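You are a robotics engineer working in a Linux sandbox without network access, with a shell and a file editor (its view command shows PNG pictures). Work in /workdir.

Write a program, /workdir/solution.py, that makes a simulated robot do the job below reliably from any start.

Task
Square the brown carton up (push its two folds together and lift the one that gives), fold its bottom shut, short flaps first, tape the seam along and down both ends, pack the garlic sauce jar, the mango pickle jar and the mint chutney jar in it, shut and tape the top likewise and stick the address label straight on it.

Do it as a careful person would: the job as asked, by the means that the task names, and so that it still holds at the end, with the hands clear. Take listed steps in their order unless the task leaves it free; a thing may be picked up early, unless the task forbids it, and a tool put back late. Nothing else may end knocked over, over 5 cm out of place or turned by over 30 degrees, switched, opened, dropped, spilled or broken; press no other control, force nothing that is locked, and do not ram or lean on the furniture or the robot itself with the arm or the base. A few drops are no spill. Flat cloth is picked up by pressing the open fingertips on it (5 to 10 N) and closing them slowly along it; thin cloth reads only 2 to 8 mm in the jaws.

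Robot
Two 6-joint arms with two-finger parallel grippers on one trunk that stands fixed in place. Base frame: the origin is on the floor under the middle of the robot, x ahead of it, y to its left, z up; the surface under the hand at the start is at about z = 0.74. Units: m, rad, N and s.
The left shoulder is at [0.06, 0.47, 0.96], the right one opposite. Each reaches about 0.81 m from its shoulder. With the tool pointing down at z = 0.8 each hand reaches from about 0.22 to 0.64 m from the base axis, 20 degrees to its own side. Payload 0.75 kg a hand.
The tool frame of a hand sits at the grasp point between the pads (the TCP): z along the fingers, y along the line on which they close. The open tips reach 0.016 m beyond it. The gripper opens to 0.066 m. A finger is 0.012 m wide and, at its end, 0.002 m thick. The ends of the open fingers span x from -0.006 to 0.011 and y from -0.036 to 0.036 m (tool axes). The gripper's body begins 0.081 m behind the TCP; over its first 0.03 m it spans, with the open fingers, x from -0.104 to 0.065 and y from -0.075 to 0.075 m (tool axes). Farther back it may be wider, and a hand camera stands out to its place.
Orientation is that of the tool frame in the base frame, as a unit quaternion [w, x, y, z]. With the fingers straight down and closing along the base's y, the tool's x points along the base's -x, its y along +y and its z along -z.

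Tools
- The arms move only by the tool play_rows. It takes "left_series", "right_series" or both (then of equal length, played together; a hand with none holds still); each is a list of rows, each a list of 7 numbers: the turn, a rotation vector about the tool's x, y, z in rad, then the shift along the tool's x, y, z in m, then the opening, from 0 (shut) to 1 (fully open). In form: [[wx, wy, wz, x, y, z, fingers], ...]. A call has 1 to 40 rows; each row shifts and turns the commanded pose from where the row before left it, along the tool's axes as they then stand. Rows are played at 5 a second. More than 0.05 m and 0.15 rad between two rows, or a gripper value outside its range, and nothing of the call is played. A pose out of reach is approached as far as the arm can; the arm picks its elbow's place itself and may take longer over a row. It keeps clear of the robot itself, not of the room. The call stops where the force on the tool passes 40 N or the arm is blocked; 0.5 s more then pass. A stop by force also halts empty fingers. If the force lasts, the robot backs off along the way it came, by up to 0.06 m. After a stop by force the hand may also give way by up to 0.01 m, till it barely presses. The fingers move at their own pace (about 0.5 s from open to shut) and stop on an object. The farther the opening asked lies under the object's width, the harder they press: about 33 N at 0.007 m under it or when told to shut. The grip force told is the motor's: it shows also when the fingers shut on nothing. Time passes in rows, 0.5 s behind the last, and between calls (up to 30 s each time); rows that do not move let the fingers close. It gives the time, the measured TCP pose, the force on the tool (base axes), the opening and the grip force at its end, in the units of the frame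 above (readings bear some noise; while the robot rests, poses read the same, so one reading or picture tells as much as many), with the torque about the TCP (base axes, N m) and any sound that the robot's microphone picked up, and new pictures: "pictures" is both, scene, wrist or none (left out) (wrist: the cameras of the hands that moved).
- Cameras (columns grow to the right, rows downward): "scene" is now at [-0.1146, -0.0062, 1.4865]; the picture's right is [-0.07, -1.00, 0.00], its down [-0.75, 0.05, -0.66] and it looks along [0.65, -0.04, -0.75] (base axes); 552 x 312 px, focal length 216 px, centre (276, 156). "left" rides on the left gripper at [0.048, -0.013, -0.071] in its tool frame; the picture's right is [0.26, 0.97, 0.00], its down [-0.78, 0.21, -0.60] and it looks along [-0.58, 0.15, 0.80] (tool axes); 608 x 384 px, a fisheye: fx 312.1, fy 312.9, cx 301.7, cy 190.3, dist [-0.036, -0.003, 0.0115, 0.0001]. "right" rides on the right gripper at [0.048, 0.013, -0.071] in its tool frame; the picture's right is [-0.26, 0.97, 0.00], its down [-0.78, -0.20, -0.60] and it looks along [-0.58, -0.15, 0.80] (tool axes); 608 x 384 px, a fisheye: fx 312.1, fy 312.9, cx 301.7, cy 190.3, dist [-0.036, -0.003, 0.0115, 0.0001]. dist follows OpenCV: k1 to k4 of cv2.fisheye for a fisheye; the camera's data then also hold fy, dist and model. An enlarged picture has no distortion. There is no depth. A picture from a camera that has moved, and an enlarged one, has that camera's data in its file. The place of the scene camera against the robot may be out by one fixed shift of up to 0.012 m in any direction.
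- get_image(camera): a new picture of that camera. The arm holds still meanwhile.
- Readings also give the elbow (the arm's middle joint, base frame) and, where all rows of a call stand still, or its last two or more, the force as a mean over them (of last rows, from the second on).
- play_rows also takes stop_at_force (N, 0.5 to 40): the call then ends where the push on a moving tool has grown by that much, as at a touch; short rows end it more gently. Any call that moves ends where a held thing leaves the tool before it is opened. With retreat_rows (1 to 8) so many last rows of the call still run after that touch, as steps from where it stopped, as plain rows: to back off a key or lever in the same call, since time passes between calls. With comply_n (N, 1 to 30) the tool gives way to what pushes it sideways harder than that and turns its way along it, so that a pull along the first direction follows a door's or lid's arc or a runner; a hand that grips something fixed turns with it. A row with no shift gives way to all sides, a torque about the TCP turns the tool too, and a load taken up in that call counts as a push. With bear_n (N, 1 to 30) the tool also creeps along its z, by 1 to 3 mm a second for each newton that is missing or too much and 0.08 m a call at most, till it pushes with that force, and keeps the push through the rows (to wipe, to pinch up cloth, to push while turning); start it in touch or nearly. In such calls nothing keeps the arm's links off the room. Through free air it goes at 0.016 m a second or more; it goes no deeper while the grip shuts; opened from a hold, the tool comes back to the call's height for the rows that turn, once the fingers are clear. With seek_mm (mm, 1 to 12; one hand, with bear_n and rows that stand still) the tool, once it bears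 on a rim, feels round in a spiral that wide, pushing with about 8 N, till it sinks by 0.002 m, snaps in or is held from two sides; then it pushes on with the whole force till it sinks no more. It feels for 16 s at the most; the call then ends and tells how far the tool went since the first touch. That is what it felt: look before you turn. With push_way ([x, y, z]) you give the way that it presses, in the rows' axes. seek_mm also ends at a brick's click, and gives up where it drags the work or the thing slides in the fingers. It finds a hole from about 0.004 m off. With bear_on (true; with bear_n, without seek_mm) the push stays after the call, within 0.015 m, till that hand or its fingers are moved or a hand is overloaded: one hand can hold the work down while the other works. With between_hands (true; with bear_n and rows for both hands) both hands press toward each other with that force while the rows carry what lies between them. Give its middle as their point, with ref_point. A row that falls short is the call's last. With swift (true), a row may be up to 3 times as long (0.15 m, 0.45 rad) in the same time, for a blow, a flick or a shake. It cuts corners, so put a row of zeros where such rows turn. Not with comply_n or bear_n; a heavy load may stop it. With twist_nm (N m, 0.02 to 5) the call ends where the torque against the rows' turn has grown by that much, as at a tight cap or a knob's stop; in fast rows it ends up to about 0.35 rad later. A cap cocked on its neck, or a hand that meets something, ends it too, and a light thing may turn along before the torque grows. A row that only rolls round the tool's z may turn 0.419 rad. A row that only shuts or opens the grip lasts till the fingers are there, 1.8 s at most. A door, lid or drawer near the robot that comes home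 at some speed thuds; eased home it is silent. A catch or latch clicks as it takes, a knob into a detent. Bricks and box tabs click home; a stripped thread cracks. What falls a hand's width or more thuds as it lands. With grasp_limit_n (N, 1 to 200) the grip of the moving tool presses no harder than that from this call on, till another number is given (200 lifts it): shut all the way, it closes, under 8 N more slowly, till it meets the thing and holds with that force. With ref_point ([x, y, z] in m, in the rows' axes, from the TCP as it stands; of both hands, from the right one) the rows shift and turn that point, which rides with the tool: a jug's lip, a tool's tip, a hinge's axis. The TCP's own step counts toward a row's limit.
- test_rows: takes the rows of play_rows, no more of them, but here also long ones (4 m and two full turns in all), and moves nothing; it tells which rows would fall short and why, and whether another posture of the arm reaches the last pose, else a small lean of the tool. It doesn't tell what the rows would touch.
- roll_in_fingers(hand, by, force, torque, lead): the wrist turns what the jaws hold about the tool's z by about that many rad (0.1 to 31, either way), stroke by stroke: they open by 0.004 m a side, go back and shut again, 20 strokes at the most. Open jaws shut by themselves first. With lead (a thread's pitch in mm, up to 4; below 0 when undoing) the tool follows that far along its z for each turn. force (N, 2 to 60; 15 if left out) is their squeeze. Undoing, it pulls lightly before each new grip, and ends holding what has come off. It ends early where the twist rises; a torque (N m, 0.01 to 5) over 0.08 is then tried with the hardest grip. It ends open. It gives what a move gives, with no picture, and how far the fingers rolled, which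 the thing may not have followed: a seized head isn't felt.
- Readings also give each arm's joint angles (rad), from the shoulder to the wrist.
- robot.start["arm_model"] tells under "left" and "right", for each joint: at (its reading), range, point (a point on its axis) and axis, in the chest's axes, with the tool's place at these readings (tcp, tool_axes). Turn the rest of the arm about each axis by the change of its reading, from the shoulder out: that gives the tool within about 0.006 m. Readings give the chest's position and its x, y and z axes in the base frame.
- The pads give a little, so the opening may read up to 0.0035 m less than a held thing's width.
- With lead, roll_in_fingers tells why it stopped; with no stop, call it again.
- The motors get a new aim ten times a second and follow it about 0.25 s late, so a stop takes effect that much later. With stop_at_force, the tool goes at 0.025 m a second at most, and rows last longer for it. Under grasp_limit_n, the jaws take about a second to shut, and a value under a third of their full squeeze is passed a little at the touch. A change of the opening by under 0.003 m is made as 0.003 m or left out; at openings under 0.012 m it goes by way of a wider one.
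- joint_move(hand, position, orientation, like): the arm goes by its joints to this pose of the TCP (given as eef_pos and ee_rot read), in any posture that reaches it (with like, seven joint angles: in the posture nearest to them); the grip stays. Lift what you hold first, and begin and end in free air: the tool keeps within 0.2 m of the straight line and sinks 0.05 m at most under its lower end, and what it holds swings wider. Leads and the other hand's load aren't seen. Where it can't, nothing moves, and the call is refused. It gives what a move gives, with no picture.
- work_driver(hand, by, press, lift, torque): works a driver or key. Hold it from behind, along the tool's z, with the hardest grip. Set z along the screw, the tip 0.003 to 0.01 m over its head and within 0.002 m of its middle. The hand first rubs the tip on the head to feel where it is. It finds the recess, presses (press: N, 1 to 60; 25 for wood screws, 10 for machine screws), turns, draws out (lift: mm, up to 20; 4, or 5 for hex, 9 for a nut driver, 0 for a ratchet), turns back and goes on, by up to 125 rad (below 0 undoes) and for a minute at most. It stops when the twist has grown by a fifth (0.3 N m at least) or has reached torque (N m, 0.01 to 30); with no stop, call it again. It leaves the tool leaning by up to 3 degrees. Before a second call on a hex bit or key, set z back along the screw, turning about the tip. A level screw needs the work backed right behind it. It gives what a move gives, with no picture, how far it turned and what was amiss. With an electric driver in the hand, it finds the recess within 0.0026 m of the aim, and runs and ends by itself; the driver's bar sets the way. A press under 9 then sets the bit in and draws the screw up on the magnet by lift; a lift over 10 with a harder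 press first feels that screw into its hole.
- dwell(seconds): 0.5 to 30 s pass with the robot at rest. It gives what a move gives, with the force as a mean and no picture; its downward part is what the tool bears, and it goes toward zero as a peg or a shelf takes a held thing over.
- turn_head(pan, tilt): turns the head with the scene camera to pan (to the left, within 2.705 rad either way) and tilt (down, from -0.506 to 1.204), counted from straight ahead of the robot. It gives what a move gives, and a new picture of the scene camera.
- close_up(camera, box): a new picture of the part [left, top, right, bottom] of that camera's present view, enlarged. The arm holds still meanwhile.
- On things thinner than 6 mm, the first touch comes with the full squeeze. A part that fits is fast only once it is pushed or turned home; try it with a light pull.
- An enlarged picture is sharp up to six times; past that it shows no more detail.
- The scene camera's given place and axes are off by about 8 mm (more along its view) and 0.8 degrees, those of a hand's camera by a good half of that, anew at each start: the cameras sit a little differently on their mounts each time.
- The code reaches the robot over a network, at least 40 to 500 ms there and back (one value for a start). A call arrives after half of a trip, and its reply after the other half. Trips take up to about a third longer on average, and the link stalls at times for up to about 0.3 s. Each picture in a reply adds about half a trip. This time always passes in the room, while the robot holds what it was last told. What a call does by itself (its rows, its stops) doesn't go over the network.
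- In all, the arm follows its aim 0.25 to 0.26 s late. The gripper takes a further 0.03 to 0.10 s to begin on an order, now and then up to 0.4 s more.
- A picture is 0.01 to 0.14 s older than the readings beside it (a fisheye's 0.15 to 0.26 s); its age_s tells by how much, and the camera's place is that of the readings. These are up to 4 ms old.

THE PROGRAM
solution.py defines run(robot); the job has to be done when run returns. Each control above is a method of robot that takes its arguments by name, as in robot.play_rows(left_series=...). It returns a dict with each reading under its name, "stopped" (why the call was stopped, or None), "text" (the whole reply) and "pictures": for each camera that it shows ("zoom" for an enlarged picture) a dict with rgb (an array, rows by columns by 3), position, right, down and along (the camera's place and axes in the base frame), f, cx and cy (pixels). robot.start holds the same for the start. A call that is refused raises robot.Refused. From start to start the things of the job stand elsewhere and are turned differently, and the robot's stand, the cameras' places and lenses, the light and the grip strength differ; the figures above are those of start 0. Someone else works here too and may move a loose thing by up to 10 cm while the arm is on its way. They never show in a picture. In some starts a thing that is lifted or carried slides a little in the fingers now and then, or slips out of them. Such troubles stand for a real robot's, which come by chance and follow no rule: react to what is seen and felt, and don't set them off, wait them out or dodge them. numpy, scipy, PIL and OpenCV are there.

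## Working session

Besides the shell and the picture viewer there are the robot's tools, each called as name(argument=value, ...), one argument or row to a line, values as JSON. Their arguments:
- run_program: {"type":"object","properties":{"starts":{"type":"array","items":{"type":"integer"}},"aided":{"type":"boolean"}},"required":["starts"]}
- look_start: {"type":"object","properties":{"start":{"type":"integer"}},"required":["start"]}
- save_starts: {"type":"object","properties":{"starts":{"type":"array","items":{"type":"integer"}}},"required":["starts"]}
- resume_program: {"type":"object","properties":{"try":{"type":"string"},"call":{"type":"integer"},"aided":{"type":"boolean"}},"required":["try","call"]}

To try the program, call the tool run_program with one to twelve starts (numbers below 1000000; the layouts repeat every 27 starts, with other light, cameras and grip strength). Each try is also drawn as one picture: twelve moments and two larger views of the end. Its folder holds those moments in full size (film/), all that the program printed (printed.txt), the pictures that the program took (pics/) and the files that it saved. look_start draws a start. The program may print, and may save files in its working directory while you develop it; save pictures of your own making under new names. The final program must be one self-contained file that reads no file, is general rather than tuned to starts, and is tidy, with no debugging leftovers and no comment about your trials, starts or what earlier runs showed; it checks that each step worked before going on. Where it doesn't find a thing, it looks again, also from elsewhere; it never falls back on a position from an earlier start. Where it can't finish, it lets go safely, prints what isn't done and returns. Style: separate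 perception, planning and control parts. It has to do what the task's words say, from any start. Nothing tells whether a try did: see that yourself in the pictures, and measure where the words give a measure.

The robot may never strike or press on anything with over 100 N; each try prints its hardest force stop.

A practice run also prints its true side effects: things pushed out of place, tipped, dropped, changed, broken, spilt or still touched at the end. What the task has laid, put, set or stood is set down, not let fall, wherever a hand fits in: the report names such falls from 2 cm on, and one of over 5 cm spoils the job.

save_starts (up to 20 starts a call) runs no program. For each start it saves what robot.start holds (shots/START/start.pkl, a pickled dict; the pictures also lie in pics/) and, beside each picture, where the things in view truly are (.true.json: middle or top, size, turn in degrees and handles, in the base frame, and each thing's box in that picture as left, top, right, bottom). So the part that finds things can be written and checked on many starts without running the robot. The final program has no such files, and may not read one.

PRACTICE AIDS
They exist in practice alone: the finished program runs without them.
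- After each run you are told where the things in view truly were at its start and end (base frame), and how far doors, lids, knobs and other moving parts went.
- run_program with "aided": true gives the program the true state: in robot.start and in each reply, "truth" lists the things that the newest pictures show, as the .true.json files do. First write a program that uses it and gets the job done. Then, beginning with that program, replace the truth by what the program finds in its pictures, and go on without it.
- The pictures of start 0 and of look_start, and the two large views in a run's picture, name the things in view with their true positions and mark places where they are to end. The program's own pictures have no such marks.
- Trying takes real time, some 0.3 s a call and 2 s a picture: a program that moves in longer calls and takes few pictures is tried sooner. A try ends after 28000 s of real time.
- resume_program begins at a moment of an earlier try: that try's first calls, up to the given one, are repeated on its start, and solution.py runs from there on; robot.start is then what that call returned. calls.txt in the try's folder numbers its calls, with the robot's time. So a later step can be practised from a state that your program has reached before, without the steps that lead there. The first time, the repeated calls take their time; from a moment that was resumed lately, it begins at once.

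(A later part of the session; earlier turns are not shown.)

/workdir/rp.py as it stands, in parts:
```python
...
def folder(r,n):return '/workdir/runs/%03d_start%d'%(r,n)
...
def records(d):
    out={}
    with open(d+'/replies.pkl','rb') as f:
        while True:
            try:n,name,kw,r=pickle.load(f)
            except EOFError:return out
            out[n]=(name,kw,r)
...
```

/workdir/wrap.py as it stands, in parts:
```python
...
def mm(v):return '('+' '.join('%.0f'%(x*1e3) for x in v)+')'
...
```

run_program(
  starts=[216,217,221,223],
  aided=true,
)

```text
start 216: the program ran to its end; ended at 831 s after 590 calls; force stops 2, the hardest at 40 N; side effects: none; picture: runs/083_start216/film.png
truly, at the start (base frame, m): brown carton middle [0.442, -0.068, 0.742], turned -69.0 degrees; garlic sauce jar middle [0.42, 0.348, 0.782], turned -90.0 degrees; brown carton inside top [0.401, -0.085, 0.813], turned -69.0 degrees; mango pickle jar middle [0.42, 0.268, 0.782], turned -90.0 degrees; mint chutney jar middle [0.42, 0.188, 0.782], turned -90.0 degrees; address label middle [0.56, 0.224, 0.815], turned -101.0 degrees; brown carton left bottom flap middle [0.353, -0.066, 0.748], turned to 0.0 degrees (shut 90.0, open 0.0); brown carton front bottom flap middle [0.362, -0.1, 0.742], turned to 0.0 degrees (shut 90.0, open 0.0); brown carton left wall middle [0.429, -0.036, 0.748], turned to 2.0 degrees (shut 90.0, open 0.0); brown carton left top flap middle [0.506, -0.005, 0.748], turned to 0.0 degrees (shut 90.0, open 0.0); brown carton back bottom flap middle [0.413, -0.23, 0.751], turned to 0.0 degrees (shut 90.0, open 0.0); brown carton front top flap middle [0.523, -0.037, 0.742], turned to 0.0 degrees (shut 90.0, open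 0.0); brown carton back wall middle [0.494, -0.199, 0.751], turned to 178.0 degrees (shut 90.0, open 0.0); preserves board middle [0.42, 0.268, 0.744], turned -90.0 degrees; brown carton back top flap middle [0.574, -0.167, 0.751], turned to 0.0 degrees (shut 90.0, open 0.0); label feeder middle [0.592, 0.217, 0.777], turned -101.0 degrees
truly, at the end (base frame, m): brown carton middle [0.462, -0.086, 0.742], turned -76.0 degrees; garlic sauce jar middle [0.42, 0.348, 0.782], turned -90.0 degrees; brown carton inside top [0.419, -0.097, 0.813], turned -76.0 degrees; mango pickle jar middle [0.42, 0.268, 0.782], turned -90.0 degrees; mint chutney jar middle [0.42, 0.188, 0.782], turned -90.0 degrees; address label middle [0.56, 0.224, 0.815], turned -101.0 degrees; striped tea towel middle [0.016, 0.63, 0.987], its own corners [[0.157, 0.637, 0.862], [-0.118, 0.643, 0.861], [-0.118, 0.621, 0.87], [0.155, 0.625, 0.869]], 6% lying open; preserves board middle [0.42, 0.268, 0.744], turned -90.0 degrees; red tape gun middle [0.477, -0.486, 0.769], turned 16.0 degrees; brown carton back bottom flap middle [0.411, -0.243, 0.75], turned to 0.1 degrees (shut 90.0, open 0.0)
truly, parts that move: brown carton left bottom flap turns from 90 (shut) to 0 (open) degrees: 0 at the start, 0 to 0.1 on the way, 0.1 at the end; brown carton front bottom flap turns from 90 (shut) to 0 (open) degrees: 0 at the start, 0 to 0.1 on the way, 0 at the end; brown carton left wall turns from 90 (shut) to 0 (open) degrees: 2 at the start, 2 to 2 on the way, 2 at the end; brown carton left top flap turns from 90 (shut) to 0 (open) degrees: 0 at the start, 0 to 0.1 on the way, 0.1 at the end; brown carton back bottom flap turns from 90 (shut) to 0 (open) degrees: 0 at the start, 0 to 0.1 on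 the way, 0.1 at the end; brown carton front top flap turns from 90 (shut) to 0 (open) degrees: 0 at the start, 0 to 0.1 on the way, 0 at the end; brown carton back wall turns from 90 (shut) to 0 (open) degrees: 178 at the start, 178 to 178 on the way, 178 at the end; brown carton back top flap turns from 90 (shut) to 0 (open) degrees: 0 at the start, -1.5 to 0 on the way, -0.9 at the end
06:30:10 [225] Trouble in squaring the carton up: stopped in row 5 (left hand): the force on the tool passed its limit at 40 N (the readings are from after the stop)
[400] Trouble in squaring the carton up: stopped in row 5 (left hand): the force on the tool passed its limit at 40 N (the readings are from after the stop)
steps 0:153 1:831 cpu 19 06:53:47

start 217: the program ran to its end; ended at 25 s after 57 calls; force stops 0; side effects: none; picture: runs/083_start217/film.png
truly, at the start (base frame, m): garlic sauce jar middle [0.437, 0.245, 0.782], turned -115.0 degrees; brown carton inside top [0.431, -0.105, 0.813], turned -97.0 degrees; mango pickle jar middle [0.403, 0.172, 0.782], turned -115.0 degrees; mint chutney jar middle [0.369, 0.1, 0.782], turned -115.0 degrees; address label middle [0.591, 0.178, 0.815], turned -105.0 degrees; brown carton front bottom flap middle [0.389, -0.1, 0.742], turned to 0.0 degrees (shut 90.0, open 0.0); brown carton left bottom flap middle [0.397, -0.065, 0.748], turned to 0.0 degrees (shut 90.0, open 0.0); brown carton back bottom flap middle [0.372, -0.238, 0.751], turned to 0.0 degrees (shut 90.0, open 0.0); brown carton left wall middle [0.479, -0.075, 0.748], turned to 2.0 degrees (shut 90.0, open 0.0); brown carton back wall middle [0.458, -0.249, 0.751], turned to 178.0 degrees (shut 90.0, open 0.0); preserves board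 middle [0.403, 0.172, 0.744], turned -115.0 degrees; brown carton left top flap middle [0.561, -0.085, 0.748], turned to 0.0 degrees (shut 90.0, open 0.0); brown carton front top flap middle [0.561, -0.121, 0.742], turned to 0.0 degrees (shut 90.0, open 0.0); brown carton back top flap middle [0.544, -0.259, 0.751], turned to 0.0 degrees (shut 90.0, open 0.0)
truly, at the end (base frame, m): brown carton middle [0.475, -0.11, 0.742], turned -97.0 degrees; garlic sauce jar middle [0.437, 0.245, 0.782], turned -115.0 degrees; brown carton inside top [0.431, -0.105, 0.813], turned -97.0 degrees; mango pickle jar middle [0.403, 0.172, 0.782], turned -115.0 degrees; mint chutney jar middle [0.369, 0.1, 0.782], turned -115.0 degrees; address label middle [0.591, 0.178, 0.815], turned -105.0 degrees; striped tea towel middle [0.016, 0.63, 0.987], its own corners [[0.157, 0.637, 0.862], [-0.118, 0.643, 0.861], [-0.118, 0.621, 0.87], [0.156, 0.625, 0.869]], 6% lying open; brown carton right bottom flap middle [0.372, -0.274, 0.744], turned to -0.0 degrees (shut 90.0, open 0.0); red tape gun middle [0.459, -0.518, 0.769], turned 26.0 degrees; brown carton back bottom flap middle [0.372, -0.238, 0.751], turned to 0.0 degrees (shut 90.0, open 0.0); brown carton back wall middle [0.458, -0.249, 0.751], turned to 178.0 degrees (shut 90.0, open 0.0); preserves board middle [0.403, 0.172, 0.744], turned -115.0 degrees
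truly, parts that move: brown carton front bottom flap turns from 90 (shut) to 0 (open) degrees: 0 at the start, 0 to 0 on the way, 0 at the end; brown carton left bottom flap turns from 90 (shut) to 0 (open) degrees: 0 at the start, 0 to 0 on the way, 0 at the end; brown carton back bottom flap turns from 90 (shut) to 0 (open) degrees: 0 at the start, 0 to 0 on the way, 0 at the end; brown carton left wall turns from 90 (shut) to 0 (open) degrees: 2 at the start, 2 to 2 on the way, 2 at the end; brown carton back wall turns from 90 (shut) to 0 (open) degrees: 178 at the start, 178 to 178 on the way, 178 at the end; brown carton left top flap turns from 90 (shut) to 0 (open) degrees: 0 at the start, 0 to 0 on the way, 0 at the end; brown carton front top flap turns from 90 (shut) to 0 (open) degrees: 0 at the start, 0 to 0 on the way, 0 at the end; brown carton back top flap turns from 90 (shut) to 0 (open) degrees: 0 at the start, 0 to 0 on the way, 0 at the end
06:30:11 [20] Trouble in looking the table over: the carton is not to be seen as it should be
[29] Trouble in looking the table over: the carton is not to be seen as it should be
[38] Trouble in looking the table over: the carton is not to be seen as it should be
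[47] Trouble in looking the table over: the carton is not to be seen as it should be
[57] Trouble in looking the table over: the carton is not to be seen as it should be
[57] Not done: looking the table over, squaring the carton up, folding the bottom shut, taping the bottom, turning the carton over, packing the jars, folding the top shut, taping the top, sticking the label on
steps 0:6 cpu 11 06:31:37

start 221: the program ran to its end; ended at 386 s after 224 calls; force stops 0; side effects: none; picture: runs/083_start221/film.png
truly, at the start (base frame, m): brown carton middle [0.456, -0.092, 0.742], turned -88.0 degrees; garlic sauce jar middle [0.414, 0.3, 0.782], turned -101.0 degrees; brown carton inside top [0.411, -0.093, 0.813], turned -88.0 degrees; mango pickle jar middle [0.398, 0.222, 0.782], turned -101.0 degrees; mint chutney jar middle [0.382, 0.143, 0.782], turned -101.0 degrees; address label middle [0.523, 0.158, 0.815], turned -84.0 degrees; brown carton left bottom flap middle [0.372, -0.059, 0.748], turned to 0.0 degrees (shut 90.0, open 0.0); brown carton front bottom flap middle [0.37, -0.094, 0.742], turned to 0.0 degrees (shut 90.0, open 0.0); brown carton left wall middle [0.455, -0.057, 0.748], turned to 2.0 degrees (shut 90.0, open 0.0); preserves board middle [0.398, 0.222, 0.744], turned -101.0 degrees; brown carton back bottom flap middle [0.374, -0.234, 0.751], turned to 0.0 degrees (shut 90.0, open 0.0); brown carton back wall middle [0.46, -0.232, 0.751], turned to 178.0 degrees (shut 90.0, open 0.0); brown carton left top flap middle [0.537, -0.054, 0.748], turned to 0.0 degrees (shut 90.0, open 0.0); label feeder middle [0.556, 0.162, 0.777], turned -84.0 degrees; brown carton front top flap middle [0.542, -0.089,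 0.742], turned to 0.0 degrees (shut 90.0, open 0.0); brown carton back top flap middle [0.546, -0.229, 0.751], turned to 0.0 degrees (shut 90.0, open 0.0)
truly, at the end (base frame, m): brown carton middle [0.476, -0.11, 0.742], turned -89.0 degrees; garlic sauce jar middle [0.414, 0.3, 0.782], turned -101.0 degrees; brown carton inside top [0.431, -0.111, 0.813], turned -89.0 degrees; mango pickle jar middle [0.398, 0.222, 0.782], turned -101.0 degrees; mint chutney jar middle [0.382, 0.143, 0.782], turned -101.0 degrees; address label middle [0.523, 0.158, 0.815], turned -84.0 degrees; red tape gun middle [0.418, -0.536, 0.769], turned 9.0 degrees; brown carton right bottom flap middle [0.398, -0.287, 0.744], turned to 0.0 degrees (shut 90.0, open 0.0); brown carton back bottom flap middle [0.393, -0.252, 0.751], turned to 0.0 degrees (shut 90.0, open 0.0); striped tea towel middle [-0.034, 0.68, 0.987], its own corners [[0.107, 0.687, 0.862], [-0.168, 0.693, 0.861], [-0.168, 0.671, 0.87], [0.106, 0.675, 0.869]], 6% lying open; preserves board middle [0.398, 0.222, 0.744], turned -101.0 degrees; brown carton back wall middle [0.479, -0.25, 0.751], turned to 178.0 degrees (shut 90.0, open 0.0)
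truly, parts that move: brown carton left bottom flap turns from 90 (shut) to 0 (open) degrees: 0 at the start, 0 to 0 on the way, 0 at the end; brown carton front bottom flap turns from 90 (shut) to 0 (open) degrees: 0 at the start, 0 to 0.1 on the way, 0.1 at the end; brown carton left wall turns from 90 (shut) to 0 (open) degrees: 2 at the start, 2 to 5.3 on the way, 2 at the end; brown carton back bottom flap turns from 90 (shut) to 0 (open) degrees: 0 at the start, 0 to 0 on the way, 0 at the end; brown carton back wall turns from 90 (shut) to 0 (open) degrees: 178 at the start, 174.7 to 178 on the way, 178 at the end; brown carton left top flap turns from 90 (shut) to 0 (open) degrees: 0 at the start, 0 to 0 on the way, 0 at the end; brown carton front top flap turns from 90 (shut) to 0 (open) degrees: 0 at the start, 0 to 0 on the way, 0 at the end; brown carton back top flap turns from 90 (shut) to 0 (open) degrees: 0 at the start, 0 to 0 on the way, 0 at the end
06:30:11 steps 0:164 1:386 cpu 21 06:40:49

start 223: the program ran to its end; ended at 746 s after 407 calls; force stops 1, the hardest at 40 N; side effects: none; picture: runs/083_start223/film.png
truly, at the start (base frame, m): brown carton middle [0.456, 0.012, 0.742], turned -129.0 degrees; garlic sauce jar middle [0.302, 0.353, 0.782], turned -56.0 degrees; brown carton inside top [0.421, 0.041, 0.813], turned -129.0 degrees; mango pickle jar middle [0.347, 0.287, 0.782], turned -56.0 degrees; mint chutney jar middle [0.392, 0.221, 0.782], turned -56.0 degrees; address label middle [0.526, 0.277, 0.815], turned -59.0 degrees; brown carton back bottom flap middle [0.3, -0.041, 0.751], turned to 0.0 degrees (shut 90.0, open 0.0); preserves board middle [0.347, 0.287, 0.744], turned -56.0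 degrees; brown carton right bottom flap middle [0.281, -0.071, 0.744], turned to -0.0 degrees (shut 90.0, open 0.0); brown carton back wall middle [0.367, -0.096, 0.751], turned to 178.0 degrees (shut 90.0, open 0.0); brown carton front bottom flap middle [0.389, 0.067, 0.742], turned to 0.0 degrees (shut 90.0, open 0.0); label feeder middle [0.554, 0.294, 0.777], turned -59.0 degrees; brown carton left bottom flap middle [0.414, 0.092, 0.748], turned to 0.0 degrees (shut 90.0, open 0.0); brown carton back top flap middle [0.434, -0.151, 0.751], turned to 0.0 degrees (shut 90.0, open 0.0); brown carton left wall middle [0.478, 0.039, 0.748], turned to 2.0 degrees (shut 90.0, open 0.0); brown carton front top flap middle [0.523, -0.042, 0.742], turned to 0.0 degrees (shut 90.0, open 0.0)
truly, at the end (base frame, m): brown carton middle [0.475, 0.004, 0.742], turned -88.0 degrees; garlic sauce jar middle [0.302, 0.353, 0.782], turned -56.0 degrees; brown carton inside top [0.43, 0.002, 0.813], turned -88.0 degrees; mango pickle jar middle [0.347, 0.287, 0.782], turned -56.0 degrees; mint chutney jar middle [0.392, 0.221, 0.782], turned -56.0 degrees; address label middle [0.526, 0.277, 0.815], turned -59.0 degrees; red tape gun middle [0.423, -0.365, 0.769], turned 4.0 degrees; preserves board middle [0.347, 0.287, 0.744], turned -56.0 degrees; brown carton right bottom flap middle [0.398, -0.174, 0.744], turned to 0.0 degrees (shut 90.0, open 0.0); striped tea towel middle [-0.034, 0.73, 0.987], its own corners [[0.107, 0.737, 0.862], [-0.168, 0.743, 0.861], [-0.168, 0.721, 0.87], [0.106, 0.725, 0.869]], 6% lying open; label feeder middle [0.554, 0.294, 0.777], turned -59.0 degrees
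truly, parts that move: brown carton back bottom flap turns from 90 (shut) to 0 (open) degrees: 0 at the start, -0.4 to 0 on the way, -0.4 at the end; brown carton right bottom flap turns from 90 (shut) to 0 (open) degrees: -0 at the start, -0 to 0.1 on the way, 0 at the end; brown carton back wall turns from 90 (shut) to 0 (open) degrees: 178 at the start, 173.6 to 178 on the way, 178 at the end; brown carton front bottom flap turns from 90 (shut) to 0 (open) degrees: 0 at the start, 0 to 0.2 on the way, 0.1 at the end; brown carton left bottom flap turns from 90 (shut) to 0 (open) degrees: 0 at the start, 0 to 0 on the way, 0 at the end; brown carton back top flap turns from 90 (shut) to 0 (open) degrees: 0 at the start, 0 to 0 on the way, 0 at the end; brown carton left wall turns from 90 (shut) to 0 (open) degrees: 2 at the start, 2 to 6.4 on the way, 2 at the end; brown carton front top flap turns from 90 (shut) to 0 (open) degrees: 0 at the start, 0 to 0.3 on the way, 0.3 at the end
06:30:11 [116] Trouble in squaring the carton up: the carton does not come to its place
[231] Trouble in squaring the carton up: stopped in row 5 (left hand): the force on the tool passed its limit at 40 N (the readings are from after the stop)
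steps 0:153 1:746 cpu 104 06:50:36
```

resume_program(
  try="082_start219",
  call=152,
  aided=true,
)

```text
start 219: the program crashed; ended at 314 s after 0 calls; force stops 0; side effects: none; picture: runs/084_start219/film.png
truly, at the start (base frame, m): brown carton middle [0.486, -0.062, 0.742], turned -98.0 degrees; garlic sauce jar middle [0.313, 0.415, 0.782], turned -81.0 degrees; brown carton inside top [0.442, -0.056, 0.813], turned -98.0 degrees; mango pickle jar middle [0.325, 0.336, 0.782], turned -81.0 degrees; mint chutney jar middle [0.337, 0.257, 0.782], turned -81.0 degrees; address label middle [0.492, 0.272, 0.815], turned -69.0 degrees; preserves board middle [0.325, 0.336, 0.744], turned -81.0 degrees; label feeder middle [0.523, 0.284, 0.777], turned -69.0 degrees; red napkin middle [0.578, 0.526, 0.755], its own corners [[0.609, 0.56, 0.741], [0.659, 0.51, 0.741], [0.622, 0.448, 0.741], [0.486, 0.602, 0.741]], 32% lying open; brown carton left bottom flap middle [0.409, -0.017, 0.748], turned to 0.0 degrees (shut 90.0, open 0.0); brown carton front bottom flap middle [0.401, -0.051, 0.742], turned to 0.0 degrees (shut 90.0, open 0.0); brown carton back bottom flap middle [0.382, -0.19, 0.751], turned to 0.0 degrees (shut 90.0, open 0.0); brown carton left wall middle [0.491, -0.027, 0.748], turned to 2.0 degrees (shut 90.0, open 0.0); brown carton back wall middle [0.468, -0.201, 0.751], turned to 178.0 degrees (shut 90.0, open 0.0); brown carton left top flap middle [0.573, -0.038, 0.748], turned to 0.0 degrees (shut 90.0, open 0.0); brown carton front top flap middle [0.572, -0.074, 0.742], turned to 0.0 degrees (shut 90.0, open 0.0)
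truly, at the end (base frame, m): brown carton middle [0.303, -0.061, 0.861], turned -91.0 degrees; garlic sauce jar middle [0.313, 0.415, 0.782], turned -81.0 degrees; brown carton inside top [0.375, -0.062, 0.906], turned -91.0 degrees; mango pickle jar middle [0.325, 0.336, 0.782], turned -81.0 degrees; mint chutney jar middle [0.337, 0.257, 0.782], turned -81.0 degrees; address label middle [0.492, 0.272, 0.815], turned -69.0 degrees; brown carton right bottom flap middle [0.375, -0.148, 0.934], turned to 43.1 degrees (shut 90.0, open 0.0); preserves board middle [0.325, 0.336, 0.744], turned -81.0 degrees; brown carton right wall middle [0.373, -0.173, 0.861], turned to 87.0 degrees (shut 90.0, open 0.0); red tape gun middle [0.437, -0.395, 0.769], turned -13.0 degrees; brown carton front bottom flap middle [0.303, -0.061, 0.948], turned to 0.3 degrees (shut 90.0, open 0.0); brown carton right top flap middle [0.373, -0.173, 0.779], turned to -0.0 degrees (shut 90.0, open 0.0); brown carton back bottom flap middle [0.446, -0.071, 0.948], turned to 0.6 degrees (shut 90.0, open 0.0); label feeder middle [0.523, 0.284, 0.777], turned -69.0 degrees; striped tea towel middle [-0.034, 0.73, 0.987], its own corners [[0.107, 0.737, 0.862], [-0.168, 0.743, 0.861], [-0.168, 0.721, 0.87], [0.106, 0.725, 0.869]], 6% lying open; brown carton left bottom flap middle [0.375, 0.017, 0.934], turned to 42.7 degrees (shut 90.0, open 0.0)
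truly, parts that move: brown carton left bottom flap turns from 90 (shut) to 0 (open) degrees: 0 at the start, 0 to 42.7 on the way, 42.7 at the end; brown carton front bottom flap turns from 90 (shut) to 0 (open) degrees: 0 at the start, 0 to 0.3 on the way, 0.3 at the end; brown carton back bottom flap turns from 90 (shut) to 0 (open) degrees: 0 at the start, 0 to 1.2 on the way, 0.6 at the end; brown carton left wall turns from 90 (shut) to 0 (open) degrees: 2 at the start, 2 to 135 on the way, 87 at the end; brown carton back wall turns from 90 (shut) to 0 (open) degrees: 178 at the start, 45 to 178 on the way, 93 at the end; brown carton left top flap turns from 90 (shut) to 0 (open) degrees: 0 at the start, 0 to 0 on the way, 0 at the end; brown carton front top flap turns from 90 (shut) to 0 (open) degrees: 0 at the start, 0 to 1.4 on the way, 1.4 at the end; brown carton back top flap turns from 90 (shut) to 0 (open) degrees: 0 at the start, 0 to 0.1 on the way, 0.1 at the end
07:02:06 Traceback (most recent call last):
  File "<frozen runpy>", line 203, in _run_module_as_main
  File "<frozen runpy>", line 88, in _run_code
  File "/workdir/wrap.py", line 126, in run
    else:raise SystemError('no state')
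         ^^^^^^^^^^^^^^^^^^^^^^^^^^^^^
SystemError: no state
```

```bash
cd /workdir; for s in 216 221 223; do echo == $s; cut -c1-190 runs/083_start$s/log.txt | grep -v "find_jar\|find_gun\|> start" | head -48; done; cat runs/083_start217/log.txt | head -5
```

```text
== 216
   2     2 == looking the table over
  16     7 find_carton (479 -142 746) y-68.1 sq2 lies up[0, 0, 0, 0] lo[0, 0, 0, 0]  
  78   153 find_carton (468 -130 746) y-68.5 sq2 lies up[0, 0, 0, 0] lo[0, 0, 0, 0]  
  78   153 look_round zero L[-0.  -0.3  0.4 -0.5  0.1 -2.6] R[-1.5 -0.6  0.5  4.7 -0.3 -1.6] looks 16 [11s]
  78   153 == squaring the carton up
  78   153 > bring SQUARING
  82   166   settle left FAILED miss (-1 -1 -2) 
  85   169 felt 2.578748377720208 1.9083456002251253
  98   185 TRIAL 24 3 1.5 z 3.2 10.6 [2.0, 2.0, 2.0, 2.0, 2.0] left moved (-0 -0 1)
 105   194 settle right FAILED miss (-1 -0 2) 
 113   204 TRIAL 12 -2 -3 z 0.2 8.4 [2.0, 2.0, 2.0, 2.0, 2.0] left moved (0 0 1)
 124   218 TRIAL 24 3 -1.5 z 3.2 8.5 [2.0, 2.0, 2.0, 2.0, 2.0] left moved (1 0 1)
 131   228 settle right FAILED miss (-1 1 1) 
 139   238 TRIAL 24 -2 -3 z 3.8 7.4 [2.0, 2.0, 2.0, 2.0, 2.0] left moved (-1 -0 0)
 151   254 TRIAL 12 -2 -1.5 z 0.6 8.1 [2.0, 2.0, 2.0, 2.0, 2.0] left moved (-1 -1 -0)
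 158   263 settle right FAILED miss (-1 2 -1) 
 166   273 TRIAL 24 -2 1.5 z 4.0 8.8 [2.0, 2.0, 2.0, 2.0, 2.0] left moved (-1 0 0)
 178   289 TRIAL 12 -2 0 z 0.8 8.8 [2.0, 2.0, 2.0, 2.0, 2.0] left moved (0 0 -0)
 191   306 TRIAL 24 -2 -1.5 z 3.0 7.6 [2.0, 2.0, 2.0, 2.0, 2.0] left moved (-1 -0 0)
 203   322 TRIAL 24 3 0 z 4.5 8.3 [2.0, 2.0, 2.0, 2.0, 2.0] left moved (-0 -0 -0)
 210   331 settle right FAILED miss (-0 2 3) 
 219   342 TRIAL 24 3 -3 z 3.6 8.3 [2.0, 2.0, 2.0, 2.0, 2.0] left moved (-0 1 0)
 224   349 STOPPED stopped in row 5 (left hand): the force on the tool passed its limit at 40 N (the readings are from after the stop); the commanded pose is now the measured one
 225   350 PRINT Trouble in squaring the carton up: stopped in row 5 (left hand): the force on the tool passed its limit at 40 N (the readings are from after the stop)
 225   350 > recover
 225   350   > withdraw left
 227   353   > withdraw right
 237   359   find_carton (496 -154 746) y-66.2 sq2 lies up[0, 0, 0, 0] lo[0, 0, 0, 0]  
 237   359 > bring SQUARING
 241   370   settle right FAILED miss (0 1 -1) 
 244   374 felt 2.62497165196085 1.8882429366291476
 256   388 TRIAL 24 3 -3 z 3.2 4.5 [2.0, 2.0, 2.0, 2.0, 2.0] left moved (-2 1 -0)
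 269   405 TRIAL 24 3 -1.5 z 3.7 8.7 [2.0, 2.0, 2.0, 2.0, 2.0] left moved (-0 1 -1)
 281   421 TRIAL 24 -2 -1.5 z 3.2 8.4 [2.0, 2.0, 2.0, 2.0, 2.0] left moved (-0 -0 1)
 288   430 settle right FAILED miss (-1 1 2) 
 296   440 TRIAL 24 -2 -3 z 3.2 7.2 [2.0, 2.0, 2.0, 2.0, 2.0] left moved (-0 -1 -0)
 303   449 settle right FAILED miss (-0 2 -1) 
 311   459 TRIAL 12 -2 1.5 z 0.6 8.6 [2.0, 2.0, 2.0, 2.0, 2.0] left moved (-0 -0 -1)
 324   476 TRIAL 24 -2 1.5 z 3.8 9.9 [2.0, 2.0, 2.0, 2.0, 2.0] left moved (0 -0 -0)
 336   492 TRIAL 12 -2 0 z 0.4 9.8 [2.0, 2.0, 2.0, 2.0, 2.0] left moved (-1 -0 0)
 353   514 TRIAL 24 3 1.5 z 4.5 10.8 [2.0, 2.0, 2.0, 2.0, 2.0] left moved (1 0 0)
 360   524 settle right FAILED miss (1 0 2) 
 368   533 TRIAL 12 -2 -3 z 0.9 8.4 [2.0, 2.0, 2.0, 2.0, 2.0] left moved (1 1 2)
 379   548 TRIAL 24 3 0 z 3.2 11.9 [2.0, 2.0, 2.0, 2.0, 2.0] left moved (0 1 0)
 386   557 settle right FAILED miss (-0 1 1) 
 394   567 TRIAL 12 -2 -1.5 z 0.0 8.0 [2.0, 2.0, 2.0, 2.0, 2.0] left moved (0 1 1)
 399   574 STOPPED stopped in row 5 (left hand): the force on the tool passed its limit at 40 N (the readings are from after the stop); the commanded pose is now the measured one
 400   574 PRINT Trouble in squaring the carton up: stopped in row 5 (left hand): the force on the tool passed its limit at 40 N (the readings are from after the stop)
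== 221
   2     2 == looking the table over
  16     7 find_carton (472 -172 746) y-88.2 sq2 lies up[0, 0, 0, 0] lo[0, 0, 0, 0] | TRUE (458 -161 747) y-87.9 z[1.   0.04 0.03] sq2  
  39    72 add left not found 
  78   164 find_carton (459 -160 746) y-87.6 sq2 lies up[0, 0, 0, 0] lo[0, 0, 0, 0] | TRUE (458 -161 747) y-87.9 z[1.   0.04 0.03] sq2  
  78   164 look_round zero L[-1.2 -0.4  0.1  2.8  1.3 -5.5] R[ 1.3  0.2 -0.3 -2.5 -0.8  1.9] looks 16 [9s]
  78   164 == squaring the carton up
  78   164 > bring SQUARING
  78   164   place [(440 -110 746) y-55.0 sq2 lies up[0, 0, 0, 0] lo[0, 0, 0, 0] 0.1024] [9s]
  78   164   > move_gun_aside
  78   164     > take_gun
  84   191       grasp right tape gun gap 0.0221 miss (3 -0 1) 
  86   193     > lay_gun (420 -535 769)
  87   193       gun_grip (-37 -16 -7) beta 36.6 gap 0.0218 
  96   210     find_carton (459 -160 746) y-87.6 sq2 lies up[0, 0, 0, 0] lo[0, 0, 0, 0] | TRUE (458 -161 746) y-88.1 z[ 1.    0.03 -0.  ] sq2  
 100   219 felt 3.1626805072531017 -0.2295305119573987
 111   233 TRIAL 24 3 -3 z 3.1 4.5 [2.0, 2.0, 2.0, 2.0, 2.0] left moved (-10 10 -0)
 123   249 TRIAL 12 -2 -3 z 0.5 5.1 [2.0, 2.0, 2.0, 2.0, 2.0] left moved (-16 16 -1)
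 132   261 TRIAL 12 -2 1.5 z -0.3 9.4 [2.0, 4.6] left moved (-10 10 -1)
 143   275 TRIAL 12 -2 0 z -0.1 7.8 [2.0, 3.8, 5.3] left moved (-12 12 -1)
 153   288 TRIAL 24 3 -1.5 z 3.7 6.9 [2.9, 4.1] left moved (-5 4 -1)
 164   302 TRIAL 24 -2 1.5 z 4.2 10.2 [2.0, 2.0, 2.0, 2.0, 2.0] left moved (0 2 1)
 172   314 TRIAL 24 -2 -3 z 3.4 6.6 [2.0, 4.1] left moved (-5 6 0)
 180   324 TRIAL 24 -2 -1.5 z 3.7 7.6 [2.0, 4.7] left moved (-7 9 -0)
 189   336 TRIAL 24 -2 0 z 3.6 7.5 [3.3, 4.5] left moved (-6 6 -1)
 200   350 TRIAL 24 3 0 z 3.6 9.8 [2.0, 2.0, 2.0, 2.0, 2.0] left moved (0 2 1)
 211   365 TRIAL 12 -2 -1.5 z 0.4 8.4 [2.0, 2.0, 2.0, 2.0, 2.0] left moved (1 1 1)
 222   380 TRIAL 24 3 1.5 z 3.7 9.9 [2.0, 2.0, 2.0, 2.0, 2.0] left moved (0 0 0)
 224   386 stop
== 223
   2     2 == looking the table over
  16     8 find_carton (403 -30 746) y-129.2 sq2 lies up[0, 0, 0, 0] lo[0, 0, 0, 0]  
  78   153 find_carton (402 -40 746) y-129.1 sq2 lies up[0, 0, 0, 0] lo[0, 0, 0, 0]  
  78   153 look_round zero L[ 0.2  0.4 -0.7 -0.7  4.1  2.1] R[-0.4 -0.6  0.7  1.3  1.8  0.9] looks 17 [9s]
  78   153 == squaring the carton up
  78   153 > bring SQUARING
  78   153   place [(455 -50 746) y-84.0 sq2 lies up[0, 0, 0, 0] lo[0, 0, 0, 0] 0.2968] [8s]
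  78   153   > carry (455 -50 746) y-84.0 sq2 lies up[0, 0, 0, 0] lo[0, 0, 0, 0]
  82   175       settle right FAILED miss (-1 0 -1) 
  89   187     find_carton (455 -36 746) y-111.9 sq2 lies up[0, 0, 0, 0] lo[0, 0, 0, 0]  
  89   187   place [(455 -50 746) y-84.0 sq2 lies up[0, 0, 0, 0] lo[0, 0, 0, 0] 0.2968] [9s]
  89   187   > carry (455 -50 746) y-84.0 sq2 lies up[0, 0, 0, 0] lo[0, 0, 0, 0]
  97   213     find_carton (457 -35 746) y-111.5 sq2 lies up[0, 0, 0, 0] lo[0, 0, 0, 0]  
  97   213   place [(455 -50 746) y-84.0 sq2 lies up[0, 0, 0, 0] lo[0, 0, 0, 0] 0.2968] [8s]
  97   213   > carry (455 -50 746) y-84.0 sq2 lies up[0, 0, 0, 0] lo[0, 0, 0, 0]
 105   238     find_carton (467 -46 746) y-106.3 sq2 lies up[0, 0, 0, 0] lo[0, 0, 0, 0]  
 105   238   place [(455 -50 746) y-84.0 sq2 lies up[0, 0, 0, 0] lo[0, 0, 0, 0] 0.2968] [9s]
 105   238   > carry (455 -50 746) y-84.0 sq2 lies up[0, 0, 0, 0] lo[0, 0, 0, 0]
 109   257       settle right FAILED miss (-1 1 2) 
 116   268     find_carton (462 -48 746) y-100.5 sq2 lies up[0, 0, 0, 0] lo[0, 0, 0, 0]  
 116   268 PRINT Trouble in squaring the carton up: the carton does not come to its place
 116   268 > recover
 121   268   find_carton (462 -48 746) y-100.5 sq2 lies up[0, 0, 0, 0] lo[0, 0, 0, 0]  
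 121   268 > bring SQUARING
 121   268   place [(455 -50 746) y-84.0 sq2 lies up[0, 0, 0, 0] lo[0, 0, 0, 0] 0.2965] [9s]
 121   268   > carry (455 -50 746) y-84.0 sq2 lies up[0, 0, 0, 0] lo[0, 0, 0, 0]
 129   297     find_carton (459 -49 746) y-99.6 sq2 lies up[0, 0, 0, 0] lo[0, 0, 0, 0]  
 129   297   place [(455 -50 746) y-84.0 sq2 lies up[0, 0, 0, 0] lo[0, 0, 0, 0] 0.2965] [9s]
 129   297   > carry (455 -50 746) y-84.0 sq2 lies up[0, 0, 0, 0] lo[0, 0, 0, 0]
 137   323     find_carton (455 -53 746) y-94.0 sq2 lies up[0, 0, 0, 0] lo[0, 0, 0, 0]  
 141   332 felt 1.1815630233624752 0.9812183469845026
 151   345 TRIAL 12 -2 -3 z 1.2 5.8 [2.0, 2.0, 2.0, 2.0, 2.0] left moved (-20 12 -1)
 162   360 TRIAL 24 -2 1.5 z 4.0 10.0 [2.0, 2.0, 2.0, 2.0, 2.0] left moved (-2 3 1)
 173   375 TRIAL 24 -2 -3 z 5.1 5.5 [2.0, 2.0, 2.0, 2.0, 2.0] left moved (-17 10 -0)
 182   388 TRIAL 24 -2 -1.5 z 4.1 6.8 [2.0, 2.7, 4.9] left moved (-9 7 1)
 191   400 TRIAL 12 -2 -1.5 z 0.4 7.5 [2.0, 3.7, 4.9] left moved (-14 9 1)
 201   414 TRIAL 24 3 0 z 5.1 9.3 [2.0, 3.2, 4.7] left moved (-11 8 -1)
 214   432 TRIAL 24 3 -3 z 3.9 6.6 [2.1, 2.6, 4.4] left moved (-7 5 -1)
 225   447 TRIAL 12 -2 1.5 z 1.0 10.1 [2.0, 2.0, 2.0, 2.0, 2.0] left moved (0 -0 -0)
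 230   454 STOPPED stopped in row 5 (left hand): the force on the tool passed its limit at 40 N (the readings are from after the stop); the commanded pose is now the measured one
 231   455 PRINT Trouble in squaring the carton up: stopped in row 5 (left hand): the force on the tool passed its limit at 40 N (the readings are from after the stop)
 231   455 > recover
 231   455   > withdraw left
 233   459   > withdraw right
 241   466   find_carton (479 -65 746) y-94.3 sq2 lies up[0, 0, 0, 0] lo[0, 0, 0, 0]  
 241   466 > bring SQUARING
 241   466   place [(455 -50 746) y-84.0 sq2 lies up[0, 0, 0, 0] lo[0, 0, 0, 0] 0.2982] [9s]
 241   466   > carry (455 -50 746) y-84.0 sq2 lies up[0, 0, 0, 0] lo[0, 0, 0, 0]
   2     2 == looking the table over
  20     6 PRINT Trouble in looking the table over: the carton is not to be seen as it should be
  20     6 > recover
  21     6   find_jar garlic sauce jar None (424 233 749) moved 0.2 | TRUE (437 245 782) y-115.0 tilt0 
  22     6   find_jar mango pickle jar None (392 164 749) moved 0.1 | TRUE (403 172 782) y-115.0 tilt0 
```

```bash
cd /workdir; python3 - <<'E'
from rp import *
R=records(folder(82,219));r=R[152][2];print(R[152][:2]);print({k:v for k,v in r.items() if k not in('truth',)})
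E
sed -n 150,153p runs/082_start219/calls.txt; ls runs/084_start219 runs/084_start219/pics
```

```text
('close_up', {'camera': 'scene', 'box': [222.12432764216817, 120.53537358912496, 337.9741938627467, 186.01573275727804]})
{'stopped': None, 'text': '4.76 times; it has an f, cx and cy of its own', '4.76 times; it has an f, cx and cy of its own': '', 'pictures': {'zoom': {'position': array([-0.118 , -0.0088,  1.4823]), 'right': array([-0.0985, -0.9951,  0.    ]), 'down': array([-0.7804,  0.0772, -0.6205]), 'along': array([ 0.6175, -0.0611, -0.7842]), 'f': 898.3, 'cx': 256.7, 'cy': 169.1, 'age_s': 0.023}}}
150 310.2 s play_rows
151 314.1 s play_rows
152 314.2 s close_up
153 321.0 s play_rows
runs/084_start219:
calls.txt
film
film.png
pics
printed.txt
replies.pkl
solution.py

runs/084_start219/pics:
184_zoom.json
184_zoom.png
```

```bash
cd /workdir; python3 - <<'E'
from rp import *
R=records(folder(84,219));r=R[0][2];print({k:v for k,v in r.items() if k not in('truth',)})
R=records(folder(83,216))
for n in range(79,99):
    name,kw,r=R[n]
    if 'left_eef_pos' not in r:print(n,name);continue
    t=[(t['name'][13:],t['centre']) for t in r.get('truth',[]) if 'wall' in t['name'] or t['name']=='brown carton']
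    print(n,len(kw.get('left_series',[])),len(kw.get('right_series',[])),mm(r['left_eef_pos']),r['left_wrist_force'],mm(r['right_eef_pos']),r['right_wrist_force'],[(a,mm(b)) for a,b in t][:2])
E
cat tmp/r2.py
```

```text
{'stopped': None, 'text': '4.76 times; it has an f, cx and cy of its own', 'time_s': 314.2, 'left_eef_pos': [0.2532, 0.4175, 1.0819], 'left_ee_rot': [0.098, -0.011, 0.995, 0.0], 'left_wrist_force': [9.2, -5.0, 7.2], 'left_torque': [-0.18, -0.21, 0.02], 'left_finger_gap': 0.053, 'left_grasp_force': 0.1, 'left_joint angles': [0.33, -0.649, 0.0, 2.077, -0.066, 1.529, 0.347], 'left_elbow': [-0.0669, 0.5127, 1.2351], 'right_eef_pos': [0.2443, -0.4286, 1.0739], 'right_ee_rot': [0.079, -0.023, 0.997, -0.015], 'right_wrist_force': [9.6, 4.3, 5.9], 'right_torque': [0.23, -0.23, 0.02], 'right_finger_gap': 0.0526, 'right_grasp_force': 0.1, 'right_joint angles': [0.293, -0.663, 0.0, 2.107, -0.07, 1.555, 0.243], 'right_elbow': [-0.0719, -0.5101, 1.2329], 'chest position': [-0.0001, -0.0001, 0.9601], 'chest axes': [[1.0, 0.0, 0.0], [0.0, 1.0, 0.0], [0.0, 0.0, 1.0]], 'head pan, tilt': [-0.099, 0.901], '4.76 times; it has an f, cx and cy of its own': '', 'pictures': {'zoom': {'position': array([-0.118 , -0.0088,  1.4823]), 'right': array([-0.0985, -0.9951,  0.    ]), 'down': array([-0.7804,  0.0772, -0.6205]), 'along': array([ 0.6175, -0.0611, -0.7842]), 'f': 898.3, 'cx': 256.7, 'cy': 169.1, 'age_s': 0.023}}, 'arm_model': {'left': {'at': [0.08779, -0.09599, 0.00017, 1.93156, 0.0, 1.31685, 0.08639], 'range': [[-3.05433, 3.05433], [-1.81514, 1.22173], [0.0, 0.0], [0.03491, 3.10669], [-3.05433, 3.05433], [-1.8326, 2.19911], [-3.05433, 3.05433]], 'point': [[0.06, 0.47, -0.0481], [0.06, 0.47, 0.0], [0.06, 0.47, 0.0], [0.0904, 0.4673, 0.3043], [0.2827, 0.4504, 0.252], [0.3788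, 0.4419, 0.2258], [0.3777, 0.442, 0.1211]], 'axis': [[0.0, 0.0, -1.0], [0.0877, 0.9961, 0.0], [0.0, 0.0, 0.0], [0.0877, 0.9961, 0.0], [-0.9614, 0.0846, 0.2617], [0.0877, 0.9962, 0.0], [0.0108, -0.0009, 0.9999]], 'slides': [False, False, False, False, False, False, False], 'tcp': [0.3767, 0.4421, 0.0261], 'tool_axes': [[-0.9999, 0.0006, 0.01], [0.0006, 1.0, 0.0009], [-0.01, 0.0009, -0.9999]]}, 'right': {'at': [1.09519, 0.57299, 0.0, 0.74089, 0.00087, 1.84237, 1.09066], 'range': [[-3.05433, 3.05433], [-1.81514, 1.22173], [0.0, 0.0], [0.03491, 3.10669], [-3.05433, 3.05433], [-1.8326, 2.19911], [-3.05433, 3.05433]], 'point': [[0.06, -0.47, -0.048], [0.06, -0.47, 0.0], [0.06, -0.47, 0.0], [0.1574, -0.2809, 0.2198], [0.246, -0.1089, 0.2706], [0.2903, -0.023, 0.296], [0.2895, -0.0243, 0.1913]], 'axis': [[0.0, 0.0, 1.0], [-0.889, 0.4579, 0.0], [0.0, 0.0, 0.0], [-0.889, 0.4579, 0.0], [0.4429, 0.8598, 0.2541], [-0.8891, 0.4577, 0.0008], [-0.0074, -0.0128, -0.9999]], 'slides': [False, False, False, False, False, False, False], 'tcp': [0.2888, -0.0255, 0.0963], 'tool_axes': [[-1.0, -0.0039, 0.0067], [-0.004, 0.9999, -0.0127], [-0.0066, -0.0127, -0.9999]]}}}
79 14 14 (396 50 929) [-11.9, 13.4, -1.1] (525 -286 931) [-19.2, -4.2, -1.9] [('', '(442 -68 742)'), ('left wall', '(429 -36 748)')]
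80 3 0 (397 48 927) [2.7, -3.8, 5.7] (526 -286 931) [-17.2, -5.2, -1.3] [('', '(442 -68 742)'), ('left wall', '(429 -36 748)')]
81 3 0 (394 49 923) [5.6, -5.4, 4.5] (526 -286 932) [-15.6, -3.7, -0.7] [('', '(442 -68 742)'), ('left wall', '(429 -36 748)')]
82 3 0 (395 49 925) [3.7, -4.6, 6.4] (526 -286 932) [-14.2, -3.4, -0.3] [('', '(442 -68 742)'), ('left wall', '(429 -36 748)')]
83 close_up
84 4 4 (396 49 778) [2.8, -5.2, 4.2] (522 -286 782) [5.2, 1.6, 3.7] [('', '(442 -68 742)'), ('left wall', '(429 -36 748)')]
85 4 4 (395 50 758) [-13.9, 15.6, 14.4] (522 -287 763) [-19.7, -6.8, 15.5] [('', '(442 -68 742)'), ('left wall', '(429 -36 748)')]
86 2 2 (396 56 760) [10.0, -12.2, -6.7] (523 -288 783) [-4.2, 0.6, -7.2] [('', '(442 -68 742)'), ('left wall', '(429 -36 748)')]
87 0 2 (397 57 760) [10.2, -11.0, -7.7] (521 -281 772) [6.3, 0.8, 4.1] [('', '(442 -68 742)'), ('back wall', '(494 -199 751)')]
88 0 3 (397 57 760) [9.0, -9.0, -7.2] (518 -281 770) [-14.5, -4.2, 4.8] [('', '(442 -68 742)'), ('back wall', '(494 -199 751)')]
89 0 3 (397 57 761) [7.9, -9.6, -6.5] (521 -280 772) [-7.5, -1.7, 4.0] [('', '(442 -68 742)'), ('back wall', '(494 -199 751)')]
90 0 1 (397 57 761) [7.9, -8.4, -7.2] (522 -282 772) [-12.2, -2.4, -1.6] [('', '(442 -68 742)'), ('back wall', '(494 -199 751)')]
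91 3 0 (395 58 759) [-8.5, 10.2, 9.8] (523 -282 773) [-9.5, -1.5, -1.4] [('', '(442 -68 742)'), ('back wall', '(494 -199 751)')]
92 7 0 (409 25 759) [-12.0, 17.1, 7.9] (525 -286 773) [-7.3, -4.0, -1.4] [('', '(447 -82 742)'), ('left wall', '(434 -49 749)')]
93 1 0 (408 25 759) [-4.2, 5.1, 0.1] (525 -286 773) [-6.0, -2.9, -1.1] [('', '(447 -82 742)'), ('left wall', '(434 -49 749)')]
94 0 3 (408 25 759) [0.1, -1.5, -0.6] (520 -269 780) [2.2, 0.5, -6.6] [('', '(447 -82 742)'), ('back wall', '(499 -212 751)')]
95 0 2 (408 25 759) [1.5, -1.0, 0.1] (519 -261 786) [19.8, 4.3, -6.7] [('', '(447 -82 742)'), ('back wall', '(499 -212 751)')]
96 0 2 (408 25 759) [0.8, -0.7, -0.4] (516 -254 790) [20.3, 5.7, -5.1] [('', '(447 -82 742)'), ('back wall', '(499 -212 751)')]
97 0 2 (408 25 759) [1.3, -2.1, -1.0] (513 -246 794) [18.9, 5.5, -6.2] [('', '(447 -82 742)'), ('back wall', '(499 -212 751)')]
98 0 2 (408 25 759) [1.2, -0.6, -0.7] (510 -239 801) [19.0, 7.0, -6.1] [('', '(447 -82 742)'), ('back wall', '(499 -212 751)')]
import sys;sys.path.insert(0,'/workdir')
from rp import *
r,n,st,a,b=map(int,sys.argv[1:6]);d=folder(r,n);j=state(d,st);R=records(d);c=j.table.carton;tube=Tube(c,0,0.08);Ti=np.linalg.inv(tube.T)
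for k in range(a,b):
    x=R[k][2]
    if 'left_eef_pos' not in x:continue
    j.arms.reading=x;L={t['name'][13:]:t for t in x['truth'] if t['name'].startswith('brown carton')};t=true_carton(x['truth'])
    s=''
    if t:
        C=Carton(t[0],square=t[1]);s='sq %.1f rise %.1f'%(t[1],np.degrees(np.arcsin(-t[0][2,0])))
        e=HINGE_SHORT/2*heading(-t[1]);s+=' folds %s %s'%tuple(mm(apply(Ti,apply(t[0],p))) for p in(e-X*HINGE_LONG/2*1,-e+X*HINGE_LONG/2*1)) if 0 else ' folds %s %s'%tuple(mm(apply(Ti,apply(t[0],p))[[0,2]]) for p in(-e-X*HINGE_LONG/2,e+X*HINGE_LONG/2))
    else:s='sq %s'%[v['now'] for k2,v in L.items() if k2.endswith('wall')][:1]
    print(k,*[h[0]+mm(apply(Ti,j.arms.spot(h,Tube.TIPS[h]))) for h in HANDS],s)
```

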